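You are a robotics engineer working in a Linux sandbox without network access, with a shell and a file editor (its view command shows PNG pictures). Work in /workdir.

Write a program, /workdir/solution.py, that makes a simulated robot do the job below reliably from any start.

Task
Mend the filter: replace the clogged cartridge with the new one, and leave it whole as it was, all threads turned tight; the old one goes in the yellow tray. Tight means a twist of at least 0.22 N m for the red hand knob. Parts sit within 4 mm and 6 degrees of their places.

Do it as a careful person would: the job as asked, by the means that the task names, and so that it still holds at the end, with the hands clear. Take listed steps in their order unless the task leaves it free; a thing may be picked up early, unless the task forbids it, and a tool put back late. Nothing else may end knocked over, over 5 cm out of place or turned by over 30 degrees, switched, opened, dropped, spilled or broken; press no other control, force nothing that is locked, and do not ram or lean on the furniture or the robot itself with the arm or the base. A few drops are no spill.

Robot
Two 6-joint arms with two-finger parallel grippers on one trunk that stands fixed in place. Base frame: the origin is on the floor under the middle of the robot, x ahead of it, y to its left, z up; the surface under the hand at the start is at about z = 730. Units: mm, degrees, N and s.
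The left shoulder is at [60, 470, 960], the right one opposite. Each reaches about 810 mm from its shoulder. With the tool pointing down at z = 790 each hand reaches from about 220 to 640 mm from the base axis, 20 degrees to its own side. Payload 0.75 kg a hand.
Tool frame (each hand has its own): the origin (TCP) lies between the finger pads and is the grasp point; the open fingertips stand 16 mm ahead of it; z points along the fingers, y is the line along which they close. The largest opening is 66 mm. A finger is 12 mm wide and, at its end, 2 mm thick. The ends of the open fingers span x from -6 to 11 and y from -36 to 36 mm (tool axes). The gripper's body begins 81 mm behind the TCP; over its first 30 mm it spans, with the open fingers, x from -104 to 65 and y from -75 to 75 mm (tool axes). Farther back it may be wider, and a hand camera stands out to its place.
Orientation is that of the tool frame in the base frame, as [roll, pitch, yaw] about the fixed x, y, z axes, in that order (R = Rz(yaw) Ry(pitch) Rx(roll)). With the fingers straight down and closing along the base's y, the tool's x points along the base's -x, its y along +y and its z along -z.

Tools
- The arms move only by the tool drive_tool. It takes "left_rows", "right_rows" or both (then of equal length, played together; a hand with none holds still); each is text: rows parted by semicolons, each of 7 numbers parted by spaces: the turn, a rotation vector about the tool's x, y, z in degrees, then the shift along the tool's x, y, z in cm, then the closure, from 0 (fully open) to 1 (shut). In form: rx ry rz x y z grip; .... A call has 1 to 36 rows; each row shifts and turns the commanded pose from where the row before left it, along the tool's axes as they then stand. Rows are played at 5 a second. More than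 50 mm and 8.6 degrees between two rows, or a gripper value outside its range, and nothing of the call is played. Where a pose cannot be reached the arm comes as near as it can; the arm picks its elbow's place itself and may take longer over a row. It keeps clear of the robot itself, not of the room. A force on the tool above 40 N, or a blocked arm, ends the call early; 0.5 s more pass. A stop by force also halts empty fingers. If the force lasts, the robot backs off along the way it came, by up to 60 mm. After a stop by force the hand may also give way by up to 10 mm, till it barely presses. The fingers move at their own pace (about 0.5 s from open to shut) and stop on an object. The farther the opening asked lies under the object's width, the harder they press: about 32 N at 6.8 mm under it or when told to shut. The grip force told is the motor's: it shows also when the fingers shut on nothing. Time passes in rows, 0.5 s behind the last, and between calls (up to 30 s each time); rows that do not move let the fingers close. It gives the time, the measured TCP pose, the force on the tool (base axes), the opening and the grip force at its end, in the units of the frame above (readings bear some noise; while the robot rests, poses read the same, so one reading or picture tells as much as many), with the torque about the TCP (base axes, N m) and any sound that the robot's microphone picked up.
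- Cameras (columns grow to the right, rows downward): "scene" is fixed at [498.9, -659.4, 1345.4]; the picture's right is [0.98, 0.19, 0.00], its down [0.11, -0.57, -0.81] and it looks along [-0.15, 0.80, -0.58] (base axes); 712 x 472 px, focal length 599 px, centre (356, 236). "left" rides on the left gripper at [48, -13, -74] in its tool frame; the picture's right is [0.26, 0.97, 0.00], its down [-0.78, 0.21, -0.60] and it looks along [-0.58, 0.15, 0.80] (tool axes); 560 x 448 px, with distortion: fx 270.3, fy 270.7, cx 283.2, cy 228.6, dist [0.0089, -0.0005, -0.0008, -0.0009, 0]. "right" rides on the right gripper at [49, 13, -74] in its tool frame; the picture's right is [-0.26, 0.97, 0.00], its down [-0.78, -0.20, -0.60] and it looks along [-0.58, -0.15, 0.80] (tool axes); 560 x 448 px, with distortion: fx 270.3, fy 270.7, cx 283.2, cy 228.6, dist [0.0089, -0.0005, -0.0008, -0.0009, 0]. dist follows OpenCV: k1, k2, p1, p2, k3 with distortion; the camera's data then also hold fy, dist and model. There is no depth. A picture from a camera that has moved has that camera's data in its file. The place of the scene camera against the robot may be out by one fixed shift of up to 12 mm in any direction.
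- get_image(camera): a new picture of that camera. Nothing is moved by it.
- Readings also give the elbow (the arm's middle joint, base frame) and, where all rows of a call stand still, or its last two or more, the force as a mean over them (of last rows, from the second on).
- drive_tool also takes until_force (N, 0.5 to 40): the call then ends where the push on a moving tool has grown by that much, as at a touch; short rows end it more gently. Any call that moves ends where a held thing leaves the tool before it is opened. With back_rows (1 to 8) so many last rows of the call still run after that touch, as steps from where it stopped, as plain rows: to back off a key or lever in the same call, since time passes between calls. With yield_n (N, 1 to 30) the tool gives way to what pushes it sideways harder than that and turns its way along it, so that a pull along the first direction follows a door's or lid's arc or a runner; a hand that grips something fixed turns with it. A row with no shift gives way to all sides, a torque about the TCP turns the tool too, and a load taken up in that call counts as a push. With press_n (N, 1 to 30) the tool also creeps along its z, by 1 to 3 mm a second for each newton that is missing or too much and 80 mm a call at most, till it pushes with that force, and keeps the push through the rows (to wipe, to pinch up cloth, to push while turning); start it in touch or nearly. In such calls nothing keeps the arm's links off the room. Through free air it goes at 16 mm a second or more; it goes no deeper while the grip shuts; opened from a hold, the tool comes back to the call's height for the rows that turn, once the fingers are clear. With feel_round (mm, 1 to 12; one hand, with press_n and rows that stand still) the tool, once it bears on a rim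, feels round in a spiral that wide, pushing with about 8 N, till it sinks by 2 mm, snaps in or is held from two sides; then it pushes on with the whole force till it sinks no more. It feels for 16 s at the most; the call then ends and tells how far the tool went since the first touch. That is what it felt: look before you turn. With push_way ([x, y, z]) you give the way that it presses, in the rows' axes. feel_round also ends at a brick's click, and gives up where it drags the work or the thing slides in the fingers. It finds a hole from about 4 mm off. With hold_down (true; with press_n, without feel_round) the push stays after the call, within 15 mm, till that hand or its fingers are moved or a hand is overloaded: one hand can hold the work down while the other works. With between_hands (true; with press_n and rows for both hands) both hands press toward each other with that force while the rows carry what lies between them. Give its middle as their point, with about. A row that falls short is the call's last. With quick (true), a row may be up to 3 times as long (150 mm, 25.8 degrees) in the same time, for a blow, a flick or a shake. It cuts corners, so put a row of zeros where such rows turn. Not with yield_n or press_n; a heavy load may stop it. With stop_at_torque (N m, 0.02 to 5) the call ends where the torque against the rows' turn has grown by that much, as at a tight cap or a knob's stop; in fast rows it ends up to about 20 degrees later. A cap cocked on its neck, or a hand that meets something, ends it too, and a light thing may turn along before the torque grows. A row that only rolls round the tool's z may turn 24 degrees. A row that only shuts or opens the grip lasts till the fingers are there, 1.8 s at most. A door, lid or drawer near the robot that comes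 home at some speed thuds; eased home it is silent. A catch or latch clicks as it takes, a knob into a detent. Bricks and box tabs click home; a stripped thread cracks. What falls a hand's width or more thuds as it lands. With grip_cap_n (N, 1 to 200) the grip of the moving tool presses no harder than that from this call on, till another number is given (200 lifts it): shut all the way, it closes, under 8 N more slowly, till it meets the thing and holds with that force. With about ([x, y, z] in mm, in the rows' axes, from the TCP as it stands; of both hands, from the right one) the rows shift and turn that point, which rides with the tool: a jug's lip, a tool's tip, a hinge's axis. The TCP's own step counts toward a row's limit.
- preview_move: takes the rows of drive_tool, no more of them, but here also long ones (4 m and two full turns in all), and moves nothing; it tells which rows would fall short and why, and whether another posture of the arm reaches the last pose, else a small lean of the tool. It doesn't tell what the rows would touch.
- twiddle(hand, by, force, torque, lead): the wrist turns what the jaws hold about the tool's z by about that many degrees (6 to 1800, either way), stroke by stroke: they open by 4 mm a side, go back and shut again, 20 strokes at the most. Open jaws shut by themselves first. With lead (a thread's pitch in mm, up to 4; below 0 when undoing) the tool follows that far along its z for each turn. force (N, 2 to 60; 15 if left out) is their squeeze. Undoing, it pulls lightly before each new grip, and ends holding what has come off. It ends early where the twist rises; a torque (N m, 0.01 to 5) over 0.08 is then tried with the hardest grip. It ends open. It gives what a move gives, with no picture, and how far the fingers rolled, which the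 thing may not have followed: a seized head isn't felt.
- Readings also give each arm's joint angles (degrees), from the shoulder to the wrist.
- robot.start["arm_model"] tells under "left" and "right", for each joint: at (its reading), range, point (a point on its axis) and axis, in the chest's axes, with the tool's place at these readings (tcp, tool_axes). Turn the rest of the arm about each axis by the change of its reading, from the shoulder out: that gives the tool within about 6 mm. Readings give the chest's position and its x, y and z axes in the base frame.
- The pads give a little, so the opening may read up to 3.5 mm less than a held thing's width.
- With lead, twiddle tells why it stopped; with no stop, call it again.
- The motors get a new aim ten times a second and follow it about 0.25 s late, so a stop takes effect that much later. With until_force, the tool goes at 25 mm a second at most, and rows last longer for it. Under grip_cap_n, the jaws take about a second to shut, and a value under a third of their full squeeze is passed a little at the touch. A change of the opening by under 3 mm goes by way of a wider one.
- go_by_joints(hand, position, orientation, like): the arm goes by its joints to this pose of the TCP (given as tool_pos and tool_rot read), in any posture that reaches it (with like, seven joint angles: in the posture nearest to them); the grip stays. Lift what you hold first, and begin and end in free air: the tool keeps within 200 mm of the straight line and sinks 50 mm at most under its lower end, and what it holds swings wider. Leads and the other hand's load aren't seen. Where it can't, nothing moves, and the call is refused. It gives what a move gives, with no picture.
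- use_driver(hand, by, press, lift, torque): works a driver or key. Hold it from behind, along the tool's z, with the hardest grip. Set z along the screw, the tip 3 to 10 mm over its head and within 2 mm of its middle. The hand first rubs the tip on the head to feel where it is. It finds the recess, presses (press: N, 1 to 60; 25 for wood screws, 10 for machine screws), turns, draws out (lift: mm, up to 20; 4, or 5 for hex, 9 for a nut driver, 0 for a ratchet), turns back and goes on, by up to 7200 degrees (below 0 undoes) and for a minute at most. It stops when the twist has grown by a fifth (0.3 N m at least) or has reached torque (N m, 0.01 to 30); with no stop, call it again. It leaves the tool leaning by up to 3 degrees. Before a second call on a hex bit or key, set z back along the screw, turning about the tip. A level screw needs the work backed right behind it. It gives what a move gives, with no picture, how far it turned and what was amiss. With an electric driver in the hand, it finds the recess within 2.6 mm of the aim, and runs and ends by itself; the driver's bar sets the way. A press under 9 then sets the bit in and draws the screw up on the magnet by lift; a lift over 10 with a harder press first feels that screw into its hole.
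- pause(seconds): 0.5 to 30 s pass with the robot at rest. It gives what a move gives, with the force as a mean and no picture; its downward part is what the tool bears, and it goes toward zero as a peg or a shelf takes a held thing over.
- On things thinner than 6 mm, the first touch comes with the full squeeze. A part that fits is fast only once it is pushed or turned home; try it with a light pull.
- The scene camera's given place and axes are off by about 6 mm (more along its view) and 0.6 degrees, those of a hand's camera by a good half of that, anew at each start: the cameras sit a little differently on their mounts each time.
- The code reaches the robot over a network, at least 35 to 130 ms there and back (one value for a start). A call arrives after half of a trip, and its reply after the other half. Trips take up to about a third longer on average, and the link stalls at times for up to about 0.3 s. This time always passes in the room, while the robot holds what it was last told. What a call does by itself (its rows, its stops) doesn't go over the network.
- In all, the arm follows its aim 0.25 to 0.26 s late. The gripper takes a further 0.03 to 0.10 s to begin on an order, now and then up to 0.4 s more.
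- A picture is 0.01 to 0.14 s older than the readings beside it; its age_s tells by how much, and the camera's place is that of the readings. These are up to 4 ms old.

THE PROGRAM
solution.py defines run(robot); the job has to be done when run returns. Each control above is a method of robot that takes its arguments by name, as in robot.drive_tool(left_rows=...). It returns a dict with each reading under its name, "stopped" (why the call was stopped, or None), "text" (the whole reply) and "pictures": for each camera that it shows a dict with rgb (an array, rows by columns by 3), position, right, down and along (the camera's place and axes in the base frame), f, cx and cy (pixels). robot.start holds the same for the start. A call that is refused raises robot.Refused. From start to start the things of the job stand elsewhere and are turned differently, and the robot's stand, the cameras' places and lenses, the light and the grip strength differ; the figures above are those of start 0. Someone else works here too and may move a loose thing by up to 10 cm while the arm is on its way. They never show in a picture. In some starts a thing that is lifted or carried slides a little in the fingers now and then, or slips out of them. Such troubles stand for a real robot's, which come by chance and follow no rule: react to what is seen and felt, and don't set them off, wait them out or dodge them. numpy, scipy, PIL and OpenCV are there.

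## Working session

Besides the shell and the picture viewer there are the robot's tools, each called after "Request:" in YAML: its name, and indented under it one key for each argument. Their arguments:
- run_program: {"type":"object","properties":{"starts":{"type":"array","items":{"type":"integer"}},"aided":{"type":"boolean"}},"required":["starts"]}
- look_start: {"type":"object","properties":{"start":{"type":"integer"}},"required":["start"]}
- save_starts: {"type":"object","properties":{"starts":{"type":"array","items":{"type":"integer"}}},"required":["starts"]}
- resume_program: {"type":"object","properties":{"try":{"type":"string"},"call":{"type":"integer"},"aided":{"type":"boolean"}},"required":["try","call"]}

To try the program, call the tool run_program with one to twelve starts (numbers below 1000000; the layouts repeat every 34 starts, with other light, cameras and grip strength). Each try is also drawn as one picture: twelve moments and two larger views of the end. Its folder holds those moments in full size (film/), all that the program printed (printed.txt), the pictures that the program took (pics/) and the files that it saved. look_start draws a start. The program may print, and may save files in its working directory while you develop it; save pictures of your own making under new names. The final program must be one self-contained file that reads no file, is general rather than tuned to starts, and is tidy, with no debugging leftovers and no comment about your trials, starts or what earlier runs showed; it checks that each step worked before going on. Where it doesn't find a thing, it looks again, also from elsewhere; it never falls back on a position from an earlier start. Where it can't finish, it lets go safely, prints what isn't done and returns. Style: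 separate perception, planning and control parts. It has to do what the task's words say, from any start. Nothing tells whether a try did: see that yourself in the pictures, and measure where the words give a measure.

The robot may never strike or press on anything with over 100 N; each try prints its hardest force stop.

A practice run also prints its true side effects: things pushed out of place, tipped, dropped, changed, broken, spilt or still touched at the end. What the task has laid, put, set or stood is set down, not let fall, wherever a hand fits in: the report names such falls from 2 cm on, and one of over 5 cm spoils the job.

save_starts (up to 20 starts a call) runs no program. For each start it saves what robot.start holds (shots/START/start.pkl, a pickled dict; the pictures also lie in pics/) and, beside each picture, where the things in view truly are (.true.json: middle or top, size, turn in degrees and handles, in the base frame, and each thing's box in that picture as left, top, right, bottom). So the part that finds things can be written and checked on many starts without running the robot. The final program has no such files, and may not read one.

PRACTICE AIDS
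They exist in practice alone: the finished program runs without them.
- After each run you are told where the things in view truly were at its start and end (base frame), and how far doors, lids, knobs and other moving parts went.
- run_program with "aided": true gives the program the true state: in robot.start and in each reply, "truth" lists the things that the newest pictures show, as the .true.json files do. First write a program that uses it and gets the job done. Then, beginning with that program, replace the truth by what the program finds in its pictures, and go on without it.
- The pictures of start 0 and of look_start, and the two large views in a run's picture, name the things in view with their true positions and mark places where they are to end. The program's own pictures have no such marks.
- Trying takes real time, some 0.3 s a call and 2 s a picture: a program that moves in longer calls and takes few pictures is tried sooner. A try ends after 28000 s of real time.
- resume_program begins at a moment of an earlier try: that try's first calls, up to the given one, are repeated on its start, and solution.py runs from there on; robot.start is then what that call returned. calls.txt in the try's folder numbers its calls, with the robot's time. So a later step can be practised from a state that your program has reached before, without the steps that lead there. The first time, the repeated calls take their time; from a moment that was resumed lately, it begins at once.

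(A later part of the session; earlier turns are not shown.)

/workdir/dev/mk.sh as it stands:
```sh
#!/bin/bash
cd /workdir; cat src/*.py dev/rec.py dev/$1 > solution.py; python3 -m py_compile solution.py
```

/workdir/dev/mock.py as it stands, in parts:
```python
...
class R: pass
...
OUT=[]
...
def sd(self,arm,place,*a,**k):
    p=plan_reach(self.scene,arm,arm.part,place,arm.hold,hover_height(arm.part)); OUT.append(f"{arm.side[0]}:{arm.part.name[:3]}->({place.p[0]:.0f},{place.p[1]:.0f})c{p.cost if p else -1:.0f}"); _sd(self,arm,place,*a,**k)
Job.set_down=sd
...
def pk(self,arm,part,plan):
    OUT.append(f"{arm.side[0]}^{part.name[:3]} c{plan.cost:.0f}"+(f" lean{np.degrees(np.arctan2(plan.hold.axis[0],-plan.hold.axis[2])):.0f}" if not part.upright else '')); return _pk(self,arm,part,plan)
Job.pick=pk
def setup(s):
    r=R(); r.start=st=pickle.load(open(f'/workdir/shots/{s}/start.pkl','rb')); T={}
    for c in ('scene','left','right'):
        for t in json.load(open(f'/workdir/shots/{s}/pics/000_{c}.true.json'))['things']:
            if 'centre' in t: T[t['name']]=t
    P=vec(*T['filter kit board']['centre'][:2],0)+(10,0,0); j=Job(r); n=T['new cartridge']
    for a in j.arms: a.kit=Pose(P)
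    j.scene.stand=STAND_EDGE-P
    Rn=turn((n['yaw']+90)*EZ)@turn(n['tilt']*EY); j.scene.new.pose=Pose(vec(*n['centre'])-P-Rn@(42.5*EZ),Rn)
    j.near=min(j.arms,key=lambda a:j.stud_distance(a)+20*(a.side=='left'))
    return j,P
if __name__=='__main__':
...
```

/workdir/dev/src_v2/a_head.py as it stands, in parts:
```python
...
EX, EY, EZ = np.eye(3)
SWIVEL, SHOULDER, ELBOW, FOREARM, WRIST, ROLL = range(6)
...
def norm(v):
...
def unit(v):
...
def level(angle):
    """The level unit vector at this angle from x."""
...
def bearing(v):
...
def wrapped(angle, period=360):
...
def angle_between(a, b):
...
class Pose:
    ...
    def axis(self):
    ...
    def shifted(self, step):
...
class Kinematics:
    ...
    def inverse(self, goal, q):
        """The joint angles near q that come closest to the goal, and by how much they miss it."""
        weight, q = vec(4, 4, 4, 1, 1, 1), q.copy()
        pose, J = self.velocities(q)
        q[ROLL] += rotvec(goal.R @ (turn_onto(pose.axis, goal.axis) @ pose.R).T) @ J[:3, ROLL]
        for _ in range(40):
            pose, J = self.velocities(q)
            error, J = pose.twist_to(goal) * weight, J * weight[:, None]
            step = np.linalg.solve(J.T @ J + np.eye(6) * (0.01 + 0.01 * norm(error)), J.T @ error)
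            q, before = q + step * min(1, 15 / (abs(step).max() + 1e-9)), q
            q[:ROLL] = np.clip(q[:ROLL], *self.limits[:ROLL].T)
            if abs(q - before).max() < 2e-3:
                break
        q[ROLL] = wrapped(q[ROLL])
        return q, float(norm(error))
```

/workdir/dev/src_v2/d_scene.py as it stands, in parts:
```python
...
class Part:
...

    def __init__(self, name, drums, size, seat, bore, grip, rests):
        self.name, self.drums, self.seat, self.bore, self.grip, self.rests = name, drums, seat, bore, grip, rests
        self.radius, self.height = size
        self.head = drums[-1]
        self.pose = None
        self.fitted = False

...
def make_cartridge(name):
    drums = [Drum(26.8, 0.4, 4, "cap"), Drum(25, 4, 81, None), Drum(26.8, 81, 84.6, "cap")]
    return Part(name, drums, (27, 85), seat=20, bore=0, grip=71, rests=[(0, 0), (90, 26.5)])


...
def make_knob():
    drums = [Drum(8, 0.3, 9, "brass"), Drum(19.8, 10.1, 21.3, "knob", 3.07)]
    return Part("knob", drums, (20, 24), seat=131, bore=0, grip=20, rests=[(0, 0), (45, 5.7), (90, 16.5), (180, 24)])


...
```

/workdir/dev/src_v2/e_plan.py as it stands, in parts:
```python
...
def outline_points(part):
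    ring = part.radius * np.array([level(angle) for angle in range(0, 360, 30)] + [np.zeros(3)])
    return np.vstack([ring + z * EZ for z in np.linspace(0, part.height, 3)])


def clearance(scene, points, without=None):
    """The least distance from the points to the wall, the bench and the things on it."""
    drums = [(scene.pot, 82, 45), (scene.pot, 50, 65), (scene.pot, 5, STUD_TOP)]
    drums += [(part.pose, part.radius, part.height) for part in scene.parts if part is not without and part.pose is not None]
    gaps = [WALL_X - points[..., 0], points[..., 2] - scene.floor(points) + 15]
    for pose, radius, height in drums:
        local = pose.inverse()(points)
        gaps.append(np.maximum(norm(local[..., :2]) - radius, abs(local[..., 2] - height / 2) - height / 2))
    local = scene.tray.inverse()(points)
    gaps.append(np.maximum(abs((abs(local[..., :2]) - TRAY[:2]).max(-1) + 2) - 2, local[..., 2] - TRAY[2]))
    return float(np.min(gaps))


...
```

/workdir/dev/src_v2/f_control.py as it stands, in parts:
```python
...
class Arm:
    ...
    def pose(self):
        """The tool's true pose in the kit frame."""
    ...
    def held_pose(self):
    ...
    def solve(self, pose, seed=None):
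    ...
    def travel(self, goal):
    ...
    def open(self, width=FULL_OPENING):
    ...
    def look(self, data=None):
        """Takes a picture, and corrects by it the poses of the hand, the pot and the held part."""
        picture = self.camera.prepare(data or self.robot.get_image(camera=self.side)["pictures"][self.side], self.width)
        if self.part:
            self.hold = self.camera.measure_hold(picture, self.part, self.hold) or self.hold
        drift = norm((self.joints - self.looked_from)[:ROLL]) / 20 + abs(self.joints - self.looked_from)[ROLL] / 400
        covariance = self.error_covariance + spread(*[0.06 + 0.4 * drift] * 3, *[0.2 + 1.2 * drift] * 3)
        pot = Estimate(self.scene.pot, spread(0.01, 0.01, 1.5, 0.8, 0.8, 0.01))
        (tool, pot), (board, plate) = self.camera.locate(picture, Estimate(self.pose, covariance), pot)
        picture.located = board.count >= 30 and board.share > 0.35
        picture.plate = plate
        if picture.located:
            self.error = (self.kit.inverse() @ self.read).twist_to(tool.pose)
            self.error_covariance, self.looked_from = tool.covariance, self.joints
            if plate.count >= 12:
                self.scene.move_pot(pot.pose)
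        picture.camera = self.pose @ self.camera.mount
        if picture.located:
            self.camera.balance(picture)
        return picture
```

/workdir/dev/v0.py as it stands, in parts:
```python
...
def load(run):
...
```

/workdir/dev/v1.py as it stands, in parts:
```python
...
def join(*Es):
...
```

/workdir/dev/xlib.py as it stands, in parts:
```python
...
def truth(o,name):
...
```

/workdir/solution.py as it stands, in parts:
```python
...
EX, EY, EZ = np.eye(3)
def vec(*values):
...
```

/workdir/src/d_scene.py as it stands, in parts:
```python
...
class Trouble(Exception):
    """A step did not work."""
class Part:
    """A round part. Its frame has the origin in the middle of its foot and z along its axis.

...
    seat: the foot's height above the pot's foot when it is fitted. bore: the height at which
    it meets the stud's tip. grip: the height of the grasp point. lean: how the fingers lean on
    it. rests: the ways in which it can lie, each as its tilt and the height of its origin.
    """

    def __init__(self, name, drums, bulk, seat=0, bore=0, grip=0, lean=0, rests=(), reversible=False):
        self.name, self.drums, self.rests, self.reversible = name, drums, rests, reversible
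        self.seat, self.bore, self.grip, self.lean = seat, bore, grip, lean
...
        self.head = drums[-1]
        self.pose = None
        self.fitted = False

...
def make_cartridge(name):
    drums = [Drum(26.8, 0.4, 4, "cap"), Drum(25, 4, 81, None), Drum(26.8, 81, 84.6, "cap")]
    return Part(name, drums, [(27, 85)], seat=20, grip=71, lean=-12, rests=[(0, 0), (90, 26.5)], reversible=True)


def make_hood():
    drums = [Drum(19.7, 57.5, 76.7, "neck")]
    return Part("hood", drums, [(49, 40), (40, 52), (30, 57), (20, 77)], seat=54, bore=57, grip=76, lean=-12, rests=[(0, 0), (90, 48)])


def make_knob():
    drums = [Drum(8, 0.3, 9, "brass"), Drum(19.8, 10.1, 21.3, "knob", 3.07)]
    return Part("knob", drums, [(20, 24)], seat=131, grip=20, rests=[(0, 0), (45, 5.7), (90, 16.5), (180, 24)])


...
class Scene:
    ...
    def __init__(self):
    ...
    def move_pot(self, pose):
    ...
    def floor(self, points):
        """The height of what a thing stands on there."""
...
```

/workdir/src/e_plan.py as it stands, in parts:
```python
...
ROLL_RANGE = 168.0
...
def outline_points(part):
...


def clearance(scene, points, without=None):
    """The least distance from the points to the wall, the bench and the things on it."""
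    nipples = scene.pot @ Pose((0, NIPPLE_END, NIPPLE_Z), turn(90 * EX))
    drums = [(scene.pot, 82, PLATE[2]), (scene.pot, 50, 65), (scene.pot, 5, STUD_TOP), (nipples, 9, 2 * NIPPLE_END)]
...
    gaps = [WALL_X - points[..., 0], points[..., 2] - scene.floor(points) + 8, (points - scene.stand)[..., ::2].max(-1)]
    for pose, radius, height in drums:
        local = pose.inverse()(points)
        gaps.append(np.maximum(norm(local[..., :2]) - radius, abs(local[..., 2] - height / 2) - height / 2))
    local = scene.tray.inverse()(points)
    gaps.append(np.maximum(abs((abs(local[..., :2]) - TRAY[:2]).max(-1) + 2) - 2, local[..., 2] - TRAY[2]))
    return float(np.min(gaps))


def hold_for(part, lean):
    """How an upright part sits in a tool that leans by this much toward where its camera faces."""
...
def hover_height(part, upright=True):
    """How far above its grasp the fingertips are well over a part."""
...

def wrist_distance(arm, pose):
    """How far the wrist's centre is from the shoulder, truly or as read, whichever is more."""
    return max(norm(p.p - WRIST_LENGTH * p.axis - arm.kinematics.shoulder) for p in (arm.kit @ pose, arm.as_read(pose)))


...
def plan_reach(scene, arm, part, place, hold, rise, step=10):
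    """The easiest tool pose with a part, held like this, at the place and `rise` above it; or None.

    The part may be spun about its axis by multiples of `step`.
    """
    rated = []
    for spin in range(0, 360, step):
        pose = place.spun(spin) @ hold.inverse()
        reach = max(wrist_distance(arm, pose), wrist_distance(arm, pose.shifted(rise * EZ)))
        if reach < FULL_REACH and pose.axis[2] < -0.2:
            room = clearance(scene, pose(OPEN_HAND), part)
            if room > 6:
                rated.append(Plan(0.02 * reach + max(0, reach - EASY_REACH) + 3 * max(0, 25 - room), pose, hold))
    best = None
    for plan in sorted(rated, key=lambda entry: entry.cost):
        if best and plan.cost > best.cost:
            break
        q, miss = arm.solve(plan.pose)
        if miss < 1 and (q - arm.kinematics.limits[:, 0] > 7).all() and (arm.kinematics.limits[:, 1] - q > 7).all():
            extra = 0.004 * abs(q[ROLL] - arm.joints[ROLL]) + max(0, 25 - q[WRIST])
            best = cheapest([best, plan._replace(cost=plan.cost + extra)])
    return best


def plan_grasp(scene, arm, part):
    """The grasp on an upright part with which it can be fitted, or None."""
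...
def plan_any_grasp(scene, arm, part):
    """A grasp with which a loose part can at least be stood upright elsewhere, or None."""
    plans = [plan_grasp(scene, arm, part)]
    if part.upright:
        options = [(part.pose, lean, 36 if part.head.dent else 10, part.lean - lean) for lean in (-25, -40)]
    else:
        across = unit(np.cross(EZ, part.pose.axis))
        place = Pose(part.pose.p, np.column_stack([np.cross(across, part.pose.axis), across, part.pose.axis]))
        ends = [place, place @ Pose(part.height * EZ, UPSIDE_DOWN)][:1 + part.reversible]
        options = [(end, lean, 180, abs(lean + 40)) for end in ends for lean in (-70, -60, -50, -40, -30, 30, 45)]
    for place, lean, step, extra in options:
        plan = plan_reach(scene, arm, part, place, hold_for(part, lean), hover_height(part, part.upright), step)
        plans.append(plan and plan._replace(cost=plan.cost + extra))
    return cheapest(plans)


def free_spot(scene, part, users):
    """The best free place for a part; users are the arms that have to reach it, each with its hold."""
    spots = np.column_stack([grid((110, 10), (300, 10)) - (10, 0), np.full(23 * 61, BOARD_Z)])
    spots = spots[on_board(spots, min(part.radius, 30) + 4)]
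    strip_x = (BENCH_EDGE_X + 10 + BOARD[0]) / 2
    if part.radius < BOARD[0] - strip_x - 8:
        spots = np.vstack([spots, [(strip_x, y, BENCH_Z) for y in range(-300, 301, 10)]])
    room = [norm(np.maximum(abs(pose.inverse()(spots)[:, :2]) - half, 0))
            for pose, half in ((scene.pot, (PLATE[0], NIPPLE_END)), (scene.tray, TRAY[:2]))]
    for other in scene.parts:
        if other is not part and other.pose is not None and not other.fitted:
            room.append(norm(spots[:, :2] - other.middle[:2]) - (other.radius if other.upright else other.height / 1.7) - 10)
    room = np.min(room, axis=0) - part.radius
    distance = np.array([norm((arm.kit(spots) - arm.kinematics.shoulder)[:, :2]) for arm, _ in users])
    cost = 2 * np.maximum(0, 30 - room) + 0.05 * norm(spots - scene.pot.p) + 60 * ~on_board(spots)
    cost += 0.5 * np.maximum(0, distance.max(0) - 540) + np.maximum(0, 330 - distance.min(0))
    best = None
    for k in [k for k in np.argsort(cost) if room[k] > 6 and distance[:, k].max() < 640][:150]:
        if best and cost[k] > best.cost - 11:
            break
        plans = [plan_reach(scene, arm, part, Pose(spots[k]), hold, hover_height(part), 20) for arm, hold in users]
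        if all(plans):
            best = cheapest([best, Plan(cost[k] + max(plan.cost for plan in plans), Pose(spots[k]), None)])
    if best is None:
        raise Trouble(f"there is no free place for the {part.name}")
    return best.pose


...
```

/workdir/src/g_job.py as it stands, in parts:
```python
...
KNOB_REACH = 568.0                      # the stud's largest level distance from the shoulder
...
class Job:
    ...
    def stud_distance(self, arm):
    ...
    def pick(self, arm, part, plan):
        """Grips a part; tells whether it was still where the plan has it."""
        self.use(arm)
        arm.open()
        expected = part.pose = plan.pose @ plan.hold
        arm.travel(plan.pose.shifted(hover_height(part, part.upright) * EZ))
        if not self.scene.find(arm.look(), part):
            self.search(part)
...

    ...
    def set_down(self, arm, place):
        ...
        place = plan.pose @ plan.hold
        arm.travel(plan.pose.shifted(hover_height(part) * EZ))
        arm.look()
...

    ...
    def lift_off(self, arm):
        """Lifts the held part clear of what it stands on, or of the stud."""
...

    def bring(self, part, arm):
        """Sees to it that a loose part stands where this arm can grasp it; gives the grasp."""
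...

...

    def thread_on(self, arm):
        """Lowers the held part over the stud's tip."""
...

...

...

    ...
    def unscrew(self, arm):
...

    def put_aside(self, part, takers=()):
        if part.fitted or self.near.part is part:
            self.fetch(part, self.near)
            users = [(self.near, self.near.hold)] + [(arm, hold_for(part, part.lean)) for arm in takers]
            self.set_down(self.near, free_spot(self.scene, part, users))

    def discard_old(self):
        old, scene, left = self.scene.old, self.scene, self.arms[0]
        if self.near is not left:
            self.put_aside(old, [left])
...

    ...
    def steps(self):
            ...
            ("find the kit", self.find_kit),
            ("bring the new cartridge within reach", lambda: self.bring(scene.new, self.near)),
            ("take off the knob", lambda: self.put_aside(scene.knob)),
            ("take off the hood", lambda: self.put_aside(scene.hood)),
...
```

```bash
cd /workdir; python3 - <<'E'
def sub(f,a,b,n=1):
    s=open(f).read(); assert s.count(a)>=1,(f,a); open(f,'w').write(s.replace(a,b) if n==0 else s.replace(a,b,n))
sub('src/d_scene.py','''    seat: the foot's height above the pot's foot when it is fitted.''','''    bulk: cylinders on its foot that hold it, each as radius and height, the widest first.
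    seat: the foot's height above the pot's foot when it is fitted.''')
sub('src/d_scene.py','def __init__(self, name, drums, size,','def __init__(self, name, drums, bulk,')
sub('src/d_scene.py','        self.radius, self.height = size\n','        self.bulk, self.radius, self.height = bulk, bulk[0][0], bulk[-1][1]\n')
sub('src/d_scene.py','drums, (27, 85),','drums, [(27, 85)],')
sub('src/d_scene.py','drums, (49, 77),','drums, [(49, 40), (40, 52), (30, 57), (20, 77)],')
sub('src/d_scene.py','drums, (20, 24),','drums, [(20, 24)],')
sub('src/e_plan.py','''    drums += [(part.pose, part.radius, part.height) for part in scene.parts if part is not without and part.pose is not None]''','''    drums += [(part.pose, *size) for part in scene.parts if part is not without and part.pose is not None for size in part.bulk]''')
sub('src/e_plan.py','''    ring = part.radius * np.array([level(angle) for angle in range(0, 360, 30)] + [np.zeros(3)])
    return np.vstack([ring + z * EZ for z in np.linspace(0, part.height, 3)])''','''    ring = np.array([level(angle) for angle in range(0, 360, 30)] + [np.zeros(3)])
    return np.vstack([radius * ring + z * EZ for radius, height in part.bulk for z in (0, height / 2, height)])''')
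E
python3 dev/mock.py
```

```text
0 [ 470. -100.] right r^kno c70 r:kno->(-90,-110)c44 r^hoo c56 r:hoo->(-20,-210)c8 r^old c52 r:old->(-90,120)c11 l^old c11 l:old->(0,245)c10 r^new c10 r^hoo c8 3.1s rows 697
1 [ 470. -100.] right !!! bring the new cartridge within reach: the new cartridge is out of reach 0.0s rows 0
2 [420.  50.] left r^new c9 r:new->(-90,-50)c17 l^kno c71 l:kno->(-70,120)c44 l^hoo c56 l:hoo->(-70,-140)c54 l^old c52 l:old->(0,245)c7 l^new c40 l^hoo c53 1.5s rows 777
3 [420.  50.] left r^new c10 r:new->(-90,-50)c17 l^kno c71 l:kno->(-70,120)c44 l^hoo c56 l:hoo->(-70,-140)c54 l^old c52 l:old->(0,245)c7 l^new c40 l^hoo c53 1.5s rows 779
4 [420. -50.] right r^new c44 lean50 r:new->(0,-130)c8 r^new c21 r:new->(0,-130)c8 r^kno c71 r:kno->(-90,-110)c45 r^hoo c56 r:hoo->(-80,-220)c6 r^old c52 r:old->(-90,110)c19 l^old c10 l:old->(0,245)c9 r^new c9 r^hoo c6 3.4s rows 904
5 [420.  50.] left r^new c11 r:new->(-90,-50)c17 l^kno c71 l:kno->(-70,120)c44 l^hoo c56 l:hoo->(-70,-140)c55 l^old c52 l:old->(0,245)c7 l^new c40 l^hoo c53 1.5s rows 776
6 [420. -50.] right r^kno c71 r:kno->(-70,-120)c44 r^hoo c56 r:hoo->(40,-150)c9 r^old c52 r:old->(-90,110)c19 l^old c10 l:old->(0,245)c9 r^new c7 r^hoo c9 2.6s rows 689
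7 [420.  50.] left !!! bring the new cartridge within reach: the new cartridge is out of reach 0.0s rows 0
8 [470.  50.] left r^new c45 lean50 r:new->(-163,-40)c8 !!! take off the knob: the knob is out of reach 0.2s rows 122
9 [420.   0.] right !!! take off the knob: the knob is out of reach 0.0s rows 0
10 [420. 100.] left r^new c46 lean50 r:new->(-90,-120)c8 l^kno c47 l:kno->(-70,120)c44 l^hoo c55 l:hoo->(10,-130)c48 l^old c52 l:old->(0,245)c7 l^new c11 l^hoo c47 1.2s rows 710
11 [420. -50.] right r^kno c71 r:kno->(-70,-120)c45 r^hoo c56 r:hoo->(40,-150)c9 r^old c52 r:old->(-90,110)c19 l^old c10 l:old->(0,245)c9 r^new c6 r^hoo c9 2.9s rows 693
12 [420.   0.] right !!! take off the knob: the knob is out of reach 0.0s rows 0
13 [420. 100.] left r^new c24 r:new->(-90,-120)c9 l^kno c47 l:kno->(-70,120)c44 l^hoo c55 l:hoo->(10,-130)c49 l^old c52 l:old->(0,245)c7 l^new c11 l^hoo c47 1.2s rows 706
14 [420.  50.] left r^new c10 r:new->(-90,-50)c17 l^kno c71 l:kno->(-70,120)c44 l^hoo c56 l:hoo->(-70,-140)c54 l^old c52 l:old->(0,245)c7 l^new c40 l^hoo c53 1.5s rows 772
15 [420. -50.] right r^kno c71 r:kno->(-70,-120)c44 r^hoo c56 r:hoo->(-40,-230)c7 r^old c52 r:old->(-90,110)c19 l^old c10 l:old->(0,245)c9 r^new c9 r^hoo c7 3.1s rows 693
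16 [470.  50.] left r^new c11 r:new->(-163,-40)c10 !!! take off the knob: the knob is out of reach 0.3s rows 113
17 [420.   0.] right !!! take off the knob: the knob is out of reach 0.0s rows 0
18 [420. -50.] right r^kno c71 r:kno->(70,-120)c47 r^hoo c56 r:hoo->(60,-230)c9 r^old c52 r:old->(-90,110)c19 l^old c10 l:old->(0,245)c9 r^new c8 r^hoo c9 2.7s rows 705
19 [420.  50.] left r^new c8 r:new->(-90,-50)c17 l^kno c71 l:kno->(-70,120)c44 l^hoo c56 l:hoo->(-70,-140)c54 l^old c52 l:old->(0,245)c7 l^new c40 l^hoo c53 1.6s rows 777
20 [420. -50.] right r^kno c71 r:kno->(60,-120)c46 r^hoo c56 r:hoo->(60,-230)c9 r^old c52 r:old->(-90,110)c19 l^old c10 l:old->(0,245)c9 r^new c8 r^hoo c9 2.7s rows 702
21 [470. 100.] left r^new c24 r:new->(-90,-120)c10 l^kno c70 l:kno->(-90,110)c44 l^hoo c56 !!! take off the hood: there is no free place for the hood 0.9s rows 298
22 [420. -50.] right r^kno c70 r:kno->(-70,-120)c44 r^hoo c56 r:hoo->(-60,-230)c7 r^old c52 r:old->(-90,110)c19 l^old c10 l:old->(0,245)c9 r^new c9 r^hoo c7 2.9s rows 689
23 [470.  50.] left r^new c10 r:new->(-163,-40)c10 !!! take off the knob: the knob is out of reach 0.3s rows 116
24 [420.  50.] left r^new c8 r:new->(-90,-50)c17 l^kno c71 l:kno->(-70,120)c44 l^hoo c56 l:hoo->(-70,-140)c54 l^old c52 l:old->(0,245)c7 l^new c40 l^hoo c53 1.5s rows 761
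25 [420. -50.] right r^kno c71 r:kno->(30,-130)c46 r^hoo c56 r:hoo->(20,-240)c8 r^old c52 r:old->(-90,110)c19 l^old c10 l:old->(0,245)c9 r^new c7 r^hoo c8 3.0s rows 697
26 [420.   0.] right !!! take off the knob: the knob is out of reach 0.0s rows 0
27 [420.  50.] left r^new c32 lean40 r:new->(-90,-70)c9 l^kno c71 l:kno->(-70,120)c44 l^hoo c56 !!! take off the hood: there is no free place for the hood 1.3s rows 319
28 [420. 100.] left r^new c24 r:new->(-90,-120)c9 l^kno c47 l:kno->(-70,120)c44 l^hoo c55 l:hoo->(10,-130)c48 l^old c52 l:old->(0,245)c7 l^new c11 l^hoo c47 1.2s rows 703
29 [420.  50.] left r^new c11 r:new->(-90,-50)c17 l^kno c71 l:kno->(-70,120)c44 l^hoo c56 l:hoo->(-70,-140)c54 l^old c52 l:old->(0,245)c7 l^new c40 l^hoo c53 1.6s rows 777
30 [470.  50.] left r^new c11 r:new->(-163,-40)c10 !!! take off the knob: the knob is out of reach 0.3s rows 120
31 [420.  50.] left r^new c24 r:new->(-90,-60)c9 l^kno c71 l:kno->(-70,120)c44 l^hoo c56 !!! take off the hood: there is no free place for the hood 1.2s rows 308
32 [420. 150.] left r^new c11 r:new->(-90,-150)c10 l^kno c46 l:kno->(-90,110)c43 l^hoo c54 l:hoo->(10,-130)c12 l^old c51 l:old->(0,245)c7 l^new c11 l^hoo c11 1.5s rows 711
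33 [420. 150.] left r^new c11 r:new->(-90,-150)c10 l^kno c46 l:kno->(-90,110)c43 l^hoo c54 l:hoo->(10,-130)c12 l^old c51 l:old->(0,245)c7 l^new c11 l^hoo c11 1.6s rows 708
```

```bash
cd /workdir; python3 - <<'E'
def sub(f,a,b,n=1):
    s=open(f).read(); assert s.count(a)>=1,(f,a); open(f,'w').write(s.replace(a,b) if n==0 else s.replace(a,b,n))
def cut(f,a,b,new):
    s=open(f).read(); i=s.index(a); j=s.index(b,i); open(f,'w').write(s[:i]+new+s[j:])
sub('src/a_head.py','''        q[ROLL] = wrapped(q[ROLL])
''','''        if q[WRIST] < 0:
            q[FOREARM:] = wrapped(q[FOREARM] + 180), -q[WRIST], q[ROLL] + 180
        q[ROLL] = wrapped(q[ROLL])
''')
sub('src/e_plan.py','scene.floor(points) + 8','scene.floor(points) + 3')
sub('src/e_plan.py','''def wrist_distance(''','''def raised(pose, height):
    """The tool pose moved up in the plane between its fingers."""
    closing = pose.R[:, 1]
    return pose.shifted(height * unit(EZ - closing[2] * closing))


def wrist_distance(''')
sub('src/e_plan.py','wrist_distance(arm, pose.shifted(rise * EZ)))','wrist_distance(arm, raised(pose, rise)))')
sub('src/e_plan.py','''        if miss < 1 and (q - arm.kinematics.limits[:, 0] > 7).all() and (arm.kinematics.limits[:, 1] - q > 7).all():
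            extra = 0.004 * abs(q[ROLL] - arm.joints[ROLL]) + max(0, 25 - q[WRIST])
''','''        inside = (abs(q - arm.kinematics.limits.T) > 7).all() and abs(q[ROLL]) < ROLL_RANGE
        if miss < 1 and inside and q[WRIST] > 15 and abs(q[FOREARM]) < 100:
            extra = 0.004 * abs(q[ROLL] - arm.joints[ROLL]) + max(0, 35 - q[WRIST])
''')
sub('src/e_plan.py','options = [(end, lean, 180, abs(lean + 40)) for end in ends for lean in (-70, -60, -50, -40, -30, 30, 45)]','options = [(end, lean, 10, abs(lean + 40)) for end in ends for lean in (-70, -60, -50, -40, -30)]')
sub('src/e_plan.py','def free_spot(scene, part, users):\n    """The best free place for a part; users are the arms that have to reach it, each with its hold."""','def free_spot(scene, part, users, spared=None):\n    """The best free place for a part.\n\n    users: the arms that have to reach it, each with its hold. spared: a place kept for the hood.\n    """')
sub('src/e_plan.py','''    room = np.min(room, axis=0) - part.radius
''','''    if spared:
        room.append(norm(spots - spared.p) - scene.hood.radius - 10)
    room = np.min(room, axis=0) - part.radius
''')
sub('src/g_job.py','arm.travel(plan.pose.shifted(hover_height(part, part.upright) * EZ))','arm.travel(raised(plan.pose, hover_height(part, part.upright)))')
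sub('src/g_job.py','arm.travel(plan.pose.shifted(hover_height(part) * EZ))','arm.travel(raised(plan.pose, hover_height(part)))')
cut('src/g_job.py','    def bring(','    def thread_on(','''    def pass_on(self, part, taker):
        """Stands a loose part upright where the taker can grasp it."""
        plans = {arm: plan_any_grasp(self.scene, arm, part) for arm in self.arms}
        if not any(plans.values()):
            raise Trouble(f"the {part.name} is out of reach")
        arm = min(filter(plans.get, self.arms), key=lambda arm: plans[arm].cost)
        if self.pick(arm, part, plans[arm]):
            self.lift_off(arm)
            self.set_down(arm, free_spot(self.scene, part, [(arm, arm.hold), (taker, hold_for(part, part.lean))]))

    def fetch(self, part, arm):
        """Ends with the part lifted in this arm's fingers, held so that it can be fitted."""
        for _ in range(6):
            if arm.part is part:
                return
            plan = plan_grasp(self.scene, arm, part)
            if plan is None and part.fitted:
                raise Trouble(f"the {part.name} is out of reach")
            if plan is None:
                self.pass_on(part, arm)
            elif self.pick(arm, part, plan):
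                if part.fitted and part is self.scene.knob:
                    self.unscrew(arm)
                self.lift_off(arm)
        raise Trouble(f"the {part.name} could not be picked up")

''')
cut('src/g_job.py','    def put_aside(','    def discard_old(','''    def put_aside(self, part, takers=()):
        scene, arm = self.scene, self.near
        if part.fitted or arm.part is part:
            self.fetch(part, arm)
            spared = free_spot(scene, scene.hood, [(arm, hold_for(scene.hood, scene.hood.lean))]) if scene.hood.fitted else None
            users = [(arm, arm.hold)] + [(taker, hold_for(part, part.lean)) for taker in takers]
            self.set_down(arm, free_spot(scene, part, users, spared))

''')
sub('src/g_job.py','''            ("bring the new cartridge within reach", lambda: self.bring(scene.new, self.near)),
''','')
sub('dev/mock.py',"""    OUT.append(f"{arm.side[0]}^{part.name[:3]} c{plan.cost:.0f}"+(f" lean{np.degrees(np.arctan2(plan.hold.axis[0],-plan.hold.axis[2])):.0f}" if not part.upright else ''))""","""    OUT.append(f"{arm.side[0]}^{part.name[:3]} c{plan.cost:.0f}"+(f" lean{np.degrees(np.arctan2(plan.hold.axis[0],-plan.hold.axis[2])):.0f} yz{plan.pose.R[2,1]:.2f} q{arm.solve(plan.pose)[0][3:].round()}" if not part.upright else ''))""")
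sub('dev/mock.py',"""c{p.cost if p else -1:.0f}");""","""c{p.cost if p else -1:.0f}"+(f"q{arm.solve(p.pose)[0][3:].round()}" if p and p.pose.axis[2]>-.9 else ''));""")
sub('dev/mock.py',"""    return j,P""","""    ex=j.stud_distance(j.near)-KNOB_REACH
    if ex>0: j.scene.move_pot(j.scene.pot.shifted(ex*1.35*EY*(1 if j.near.side=='left' else -1)))
    return j,P""")
E
python3 dev/mock.py 0 1 2 4 7 8 9 10 12 13 16 17 21 23 26 27 30 31 33
```

```text
0 [ 470. -100.] right r^kno c70 r:kno->(-70,-260)c58 r^hoo c56 r:hoo->(-50,-150)c8 r^old c52 r:old->(-90,120)c11 l^old c11 l:old->(0,245)c10 r^new c10 r^hoo c8 4.5s rows 697
1 [ 470. -100.] right r^kno c70 r:kno->(-90,-220)c58 r^hoo c56 r:hoo->(0,-150)c9 r^old c52 r:old->(-90,120)c11 l^old c11 l:old->(0,245)c10 r^new c98 lean70 yz0.17 q[-2. 41. 32.] r:new->(-10,-280)c34q[100.  66.  18.] r^new c8 r^hoo c9 6.4s rows 817
2 [420.  50.] left l^kno c71 l:kno->(30,120)c61 l^hoo c56 l:hoo->(-80,120)c8 l^old c52 l:old->(0,245)c8 r^new c9 r:new->(-90,-110)c10 l^new c19 l^hoo c8 1.7s rows 696
4 [420. -50.] right r^kno c71 r:kno->(-50,-250)c58 r^hoo c56 r:hoo->(0,-150)c8 r^old c52 r:old->(-90,110)c19 l^old c10 l:old->(0,245)c9 r^new c76 lean60 yz0.00 q[-36.  29.  64.] r:new->(60,-250)c7q[92. 54. 34.] r^new c9 r^hoo c8 5.6s rows 801
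7 [420.  50.] left l^kno c71 l:kno->(30,120)c61 l^hoo c56 l:hoo->(-80,120)c8 l^old c52 l:old->(0,245)c8 !!! fit the new cartridge: the new cartridge is out of reach 1.1s rows 305
8 [470.  50.] left l^kno c86 l:kno->(-90,130)c59 l^hoo c70 l:hoo->(-80,-110)c47 l^old c65 l:old->(0,245)c8 r^new c71 lean50 yz0.00 q[-54.  24.  76.] r:new->(-90,0)c16q[-63.  49. -78.] l^new c11 l^hoo c48 1.9s rows 748
9 [420.   0.] right r^kno c84 r:kno->(-80,-240)c57 r^hoo c67 r:hoo->(20,-190)c9 r^old c62 r:old->(-90,0)c11 l^old c11 l:old->(0,245)c8 r^new c8 r^hoo c9 2.5s rows 777
10 [420. 100.] left l^kno c47 l:kno->(-60,120)c59 l^hoo c55 l:hoo->(-80,-150)c14 l^old c52 l:old->(0,245)c7 r^new c71 lean50 yz0.00 q[-59.  24.  82.] r:new->(20,-120)c23q[59. 60. 73.] l^new c53 l^hoo c15 2.6s rows 751
12 [420.   0.] right r^kno c84 r:kno->(-90,-140)c58 r^hoo c68 r:hoo->(60,-270)c9 r^old c62 r:old->(-90,0)c11 l^old c11 l:old->(0,245)c8 r^new c8 r^hoo c9 2.0s rows 793
13 [420. 100.] left l^kno c47 l:kno->(-60,120)c59 l^hoo c55 l:hoo->(-80,-150)c14 l^old c52 l:old->(0,245)c7 r^new c24 r:new->(-90,-50)c22 l^new c23 l^hoo c15 2.6s rows 766
16 [470.  50.] left l^kno c86 l:kno->(-90,130)c59 l^hoo c70 l:hoo->(-80,-110)c47 l^old c65 l:old->(0,245)c8 r^new c11 r:new->(-163,-30)c12 l^new c10 l^hoo c47 1.5s rows 732
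17 [420.   0.] right r^kno c84 r:kno->(-80,-280)c58 r^hoo c68 r:hoo->(-30,-180)c8 r^old c62 r:old->(-90,0)c11 l^old c11 l:old->(0,245)c8 r^new c8 r^hoo c8 1.9s rows 780
21 [470. 100.] left l^kno c70 l:kno->(30,120)c61 l^hoo c56 l:hoo->(-80,120)c8 l^old c52 l:old->(0,245)c8 r^new c24 r:new->(-90,-120)c10 l^new c11 l^hoo c8 1.4s rows 708
23 [470.  50.] left l^kno c86 l:kno->(-90,130)c59 l^hoo c70 l:hoo->(-80,-110)c47 l^old c65 l:old->(0,245)c8 r^new c11 r:new->(-163,-30)c12 l^new c10 l^hoo c47 1.3s rows 730
26 [420.   0.] right r^kno c84 r:kno->(-90,-140)c60 r^hoo c68 r:hoo->(60,-270)c9 r^old c62 r:old->(-90,0)c11 l^old c11 l:old->(0,245)c8 r^new c8 r^hoo c9 1.9s rows 789
27 [420.  50.] left l^kno c71 l:kno->(30,120)c61 l^hoo c56 l:hoo->(-80,120)c8 l^old c52 l:old->(0,245)c8 r^new c46 lean40 yz0.00 q[  60.   62. -138.] r:new->(-90,-110)c9q[65. 36. 72.] l^new c19 l^hoo c8 1.6s rows 688
30 [470.  50.] left l^kno c86 l:kno->(-90,130)c59 l^hoo c70 l:hoo->(-80,-110)c46 l^old c65 l:old->(0,245)c8 r^new c12 r:new->(-163,-30)c12 l^new c10 l^hoo c46 1.5s rows 732
31 [420.  50.] left l^kno c71 l:kno->(30,120)c61 l^hoo c56 l:hoo->(-80,120)c8 l^old c52 l:old->(0,245)c8 r^new c24 r:new->(-90,-110)c10 l^new c19 l^hoo c8 1.6s rows 722
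33 [420. 150.] left l^kno c46 l:kno->(-60,120)c58 l^hoo c55 l:hoo->(-80,-150)c10 l^old c51 l:old->(0,245)c7 r^new c12 r:new->(40,-150)c42 l^new c43 l^hoo c10 2.5s rows 725
```

```bash
cd /workdir; sed -i 's/for lean in (-70, -60, -50, -40, -30)\]/for lean in (-70, -60, -50, -40, -30, 40, 50, 60)]/; s/(end, lean, 10, abs(lean + 40))/(end, lean, 10, abs(abs(lean) - 40))/' src/e_plan.py; python3 dev/mock.py 1 4 7 8 10 27
cat > dev/rec.py <<'E'

# ---------------- development wrapper ----------------
import pickle, time, traceback, io
np.set_printoptions(precision=1, suppress=True, linewidth=220)
TRUE = {"old cartridge": "clogged cartridge", "new cartridge": "new cartridge", "hood": "filter hood", "knob": "red hand knob", "pot": "dust filter pot", "tray": "yellow tray"}
class Rec:
    def __init__(s, robot, first=0):
        s._r=robot; s.start=robot.start; s.Refused=robot.Refused; s.log=[('start',{},robot.start)]; s.truth={}; s.first=first; s.out=open('trace.txt','w'); s.looks=[]; s.P=None; s.last=robot.start
        s._t(robot.start)
    def _t(s,o):
        for t in o.get('truth',[]) or []:
            if 'centre' in t: s.truth[t['name']]=t
        if 'filter kit board' in s.truth: s.P=vec(*s.truth['filter kit board']['centre'][:2],0)+(10,0,0)
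    def __getattr__(s,n):
        if n.startswith('__'): raise AttributeError(n)
        f=getattr(s._r,n)
        def g(**k):
            o=f(**k); s.log.append((n,k,o)); s._t(o)
            if n!='get_image': s.last=o
            return o
        return g
    @property
    def n(s): return s.first+len(s.log)-1
    def say(s,*a): print(s.n,*a,file=s.out,flush=True)
    def tr(s,name):
        t=s.truth.get(TRUE.get(name))
        return f"T({' '.join('%d'%round(v) for v in vec(*t['centre'])-s.P)} y{t['yaw']:.0f} t{t['tilt']})" if t and s.P is not None else ''
    def save(s):
        slim=[(n,k,{a:({c:{x:y for x,y in d.items() if x!='rgb'} for c,d in b.items()} if a=='pictures' and b and n!='start' else b) for a,b in o.items()}) for n,k,o in s.log]
        pickle.dump((slim,s.looks),open('log.pkl','wb'))
REC=None
def plain(x):
    return {'p':x.p,'R':x.R} if isinstance(x,Pose) else x
def extra(o):
    return ' | '.join(l for l in o['text'].split('\n') if not l.startswith(('t:','left_','right_','chest','left joints allow','right joints allow')))
def wrap(cls,name,before=None,after=None):
    f=getattr(cls,name)
    def g(self,*a,**k):
        if before: before(self,*a,**k)
        try: r=f(self,*a,**k)
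        except Trouble as e:
            if cls is Arm and name=='_play': after(self,None,*a,**k)
            raise
        if after: after(self,r,*a,**k)
        return r
    setattr(cls,name,g)
def _after_play(a,r,steps,**k):
    p=a.pose; o=REC.last
    REC.say(f"{a.side[0]} t{o['t']:.1f} r{len(steps)} p{p.p} q{a.joints} F{a.force} Tz{a.torque@p.axis:.2f} w{a.width}", (f"held{a.held_pose.p}{np.degrees(a.held_pose.axis[:2])}" if a.part else f"tilt{np.degrees(p.axis[:2])}"), {x:y for x,y in k.items() if x!='grip_cap_n'} or '', extra(o))
wrap(Arm,'_play',after=_after_play)
def _after_look(a,pic,data=None):
    REC.looks.append(dict(n=REC.n,side=a.side,data=data or REC.log[-1][2]['pictures'][a.side],tool=plain(a.pose),read=plain(a.read),mount=plain(a.camera.mount),gain=a.camera.gain,width=a.width,part=a.part and a.part.name,hold=plain(a.hold),pot=plain(a.scene.pot),parts={p.name:plain(p.pose) for p in a.scene.parts},truth=dict(REC.truth),P=REC.P,located=pic.located))
    REC.say(f"  look {a.side[0]} {int(pic.located)} b{pic.board.count}/{pic.board.tried} pl{pic.plate.count}/{pic.plate.tried} err{a.error} pot{a.scene.pot.p[:2]} y{bearing(a.scene.pot.R[:,0]):.1f} {REC.tr('pot')}",
            f"hold{a.hold(a.part.grip*EZ)} lean{np.degrees(np.arctan2(a.hold.axis[0],-a.hold.axis[2])):.1f},{np.degrees(a.hold.axis[1]):.1f} mid{a.held_pose(a.part.height/2*EZ)} {REC.tr(a.part.name)}" if a.part else '')
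wrap(Arm,'look',after=_after_look)
wrap(HandCamera,'measure_hold',after=lambda s,r,*a: r is None and REC.say('  hold not seen'))
wrap(Scene,'find',after=lambda s,r,pic,part,*a,**k: REC.say(f"  find {part.name} {r}", part.pose is not None and f"{part.middle} tilt{angle_between(part.pose.axis,EZ):.0f} y{bearing(part.pose.R[:,0]):.0f}", REC.tr(part.name)))
wrap(Scene,'find_tray',after=lambda s,r,pic: REC.say(f"  tray {r} {s.tray.p} y{bearing(s.tray.R[:,0]):.0f}", REC.tr('tray')))
for _n in [n for n,f in vars(Job).items() if callable(f) and not n.startswith('_') and n not in ('survey','steps','use','stud_distance','close_on')]:
    wrap(Job,_n,before=lambda s,*a,_n=_n,**k: REC.say('==',_n,*[getattr(x,'name',getattr(x,'side',x.p if isinstance(x,Pose) else x if isinstance(x,(int,float)) else '')) for x in a]))
class _P(pickle.Pickler):
    def persistent_id(s,o):
        if o is REC: return 'robot'
        if isinstance(o,type) and globals().get(o.__name__) is o and o.__module__!='scipy.spatial.transform._rotation': return 'cls:'+o.__name__
class _U(pickle.Unpickler):
    def persistent_load(s,i): return REC if i=='robot' else globals()[i[4:]]
def checkpoint(job,tag):
    _P(open(f'ck_{REC.n}.pkl','wb')).dump(job); print('checkpoint',tag,'call',REC.n,'t',REC.last.get('t'))
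def restore(robot,path):
    global REC
    REC=Rec(robot,int(path.rsplit('_',1)[1][:-4])); job=_U(open(path,'rb')).load()
    if REC.P is None: REC.P=job.arms[0].kit.p.round(-1)
    return job
def begin(robot):
    global REC
    REC=Rec(robot); return Job(REC)
def do_steps(job,first=0,last=99):
    for name,step in job.steps()[first:last]:
        step(); checkpoint(job,name)
E
sed -i 's/        picture.plate = plate/        picture.board, picture.plate = board, plate/' src/f_control.py
cat > dev/e4.py <<'E'
def run(robot):
    job=begin(robot)
    try: do_steps(job)
    except Exception: traceback.print_exc(); REC.say(traceback.format_exc()); print(traceback.format_exc())
    finally: REC.save()
E
dev/mk.sh e4.py
```

```text
1 [ 470. -100.] right r^kno c70 r:kno->(-90,-220)c58 r^hoo c56 r:hoo->(0,-150)c9 r^old c52 r:old->(-90,120)c11 l^old c11 l:old->(0,245)c10 r^new c98 lean70 yz0.17 q[-2. 41. 32.] r:new->(-10,-280)c34q[100.  66.  18.] r^new c8 r^hoo c9 6.4s rows 817
4 [420. -50.] right r^kno c71 r:kno->(-50,-250)c58 r^hoo c56 r:hoo->(0,-150)c8 r^old c52 r:old->(-90,110)c19 l^old c10 l:old->(0,245)c9 r^new c76 lean60 yz0.00 q[-36.  29.  64.] r:new->(60,-250)c7q[92. 54. 34.] r^new c9 r^hoo c8 5.5s rows 801
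7 [420.  50.] left l^kno c71 l:kno->(30,120)c61 l^hoo c56 l:hoo->(-80,120)c8 l^old c52 l:old->(0,245)c8 !!! fit the new cartridge: the new cartridge is out of reach 1.1s rows 305
8 [470.  50.] left l^kno c86 l:kno->(-90,130)c59 l^hoo c70 l:hoo->(-80,-110)c47 l^old c65 l:old->(0,245)c8 r^new c61 lean-60 yz0.00 q[ -27.   33. -131.] r:new->(-90,-10)c57q[-91.  42. 123.] l^new c12 l^hoo c48 1.8s rows 728
10 [420. 100.] left l^kno c47 l:kno->(-60,120)c59 l^hoo c55 l:hoo->(-80,-150)c14 l^old c52 l:old->(0,245)c7 r^new c62 lean-60 yz0.00 q[ -29.   32. -128.] r:new->(20,-120)c27q[  71.   63. -117.] l^new c53 l^hoo c15 2.4s rows 770
27 [420.  50.] left l^kno c71 l:kno->(30,120)c61 l^hoo c56 l:hoo->(-80,120)c8 l^old c52 l:old->(0,245)c8 r^new c43 lean-50 yz-0.00 q[52. 55. 50.] r:new->(-90,-110)c9q[  83.   41. -128.] l^new c19 l^hoo c8 1.5s rows 712
```

Request:
run_program:
  starts: [33]
  aided: true

```text
start 33: the program ran to its end; ended at 149 s after 81 calls; force stops 0; side effects: none; picture: runs/008_start33/film.png
truly, at the start (base frame, mm): new cartridge middle [470.0, -54.0, 784.0], turned -153.0 degrees; filter hood middle [420.0, 150.0, 834.0], turned -90.0 degrees; red hand knob middle [420.0, 150.0, 885.0], turned -90.0 degrees; clogged cartridge middle [420.0, 150.0, 804.0], turned -90.0 degrees; yellow tray top [420.0, 395.0, 746.0], turned -90.0 degrees; yellow tray middle [420.0, 395.0, 757.0], turned -90.0 degrees; dust filter pot middle [420.0, 150.0, 813.0], turned -90.0 degrees; filter kit board middle [410.0, 150.0, 736.0], turned -90.0 degrees
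truly, at the end (base frame, mm): new cartridge middle [470.0, -54.0, 784.0], turned -153.0 degrees; filter hood middle [327.0, 2.0, 780.0], turned -100.0 degrees; red hand knob middle [370.0, 267.0, 754.0], turned 18.0 degrees; clogged cartridge middle [420.0, 150.0, 804.0], turned -90.0 degrees; yellow tray top [420.0, 395.0, 746.0], turned -90.0 degrees; dust filter pot middle [420.0, 150.0, 813.0], turned -90.0 degrees; filter kit board middle [410.0, 150.0, 736.0], turned -90.0 degrees; yellow tray middle [420.0, 395.0, 757.0], turned -90.0 degrees; blue mailer left back ear middle [202.0, -665.0, 731.0], turned to 0.0 degrees (shut 90.0, open 0.0)
truly, parts that move: blue mailer left back ear turns from 90 (shut) to 0 (open) degrees: 0 at the start, 0 to 0 on the way, 0 at the end
checkpoint find the kit call 0 t 0.0
checkpoint take off the knob call 59 t 110.3
checkpoint take off the hood call 76 t 138.3
Traceback (most recent call last):
  File "solution.py", line 1496, in run
    try: do_steps(job)
         ~~~~~~~~^^^^^
  File "solution.py", line 1493, in do_steps
    step(); checkpoint(job,name)
    ~~~~^^
  File "solution.py", line 1454, in g
    try: r=f(self,*a,**k)
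           ~^^^^^^^^^^^^^
  File "solution.py", line 1388, in discard_old
    self.fetch(old, left)
    ~~~~~~~~~~^^^^^^^^^^^
  File "solution.py", line 1454, in g
    try: r=f(self,*a,**k)
           ~^^^^^^^^^^^^^
  File "solution.py", line 1312, in fetch
    self.pass_on(part, arm)
    ~~~~~~~~~~~~^^^^^^^^^^^
  File "solution.py", line 1454, in g
    try: r=f(self,*a,**k)
           ~^^^^^^^^^^^^^
  File "solution.py", line 1297, in pass_on
    raise Trouble(f"the {part.name} is out of reach")
<run_path>.Trouble: the old cartridge is out of reach
Traceback (most recent call last):
  File "solution.py", line 1496, in run
    try: do_steps(job)
         ~~~~~~~~^^^^^
  File "solution.py", line 1493, in do_steps
    step(); checkpoint(job,name)
    ~~~~^^
  File "solution.py", line 1454, in g
    try: r=f(self,*a,**k)
           ~^^^^^^^^^^^^^
  File "solution.py", line 1388, in discard_old
    self.fetch(old, left)
    ~~~~~~~~~~^^^^^^^^^^^
  File "solution.py", line 1454, in g
    try: r=f(self,*a,**k)
           ~^^^^^^^^^^^^^
  File "solution.py", line 1312, in fetch
    self.pass_on(part, arm)
    ~~~~~~~~~~~~^^^^^^^^^^^
  File "solution.py", line 1454, in g
    try: r=f(self,*a,**k)
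           ~^^^^^^^^^^^^^
  File "solution.py", line 1297, in pass_on
    raise Trouble(f"the {part.name} is out of reach")
<run_path>.Trouble: the old cartridge is out of reach
```

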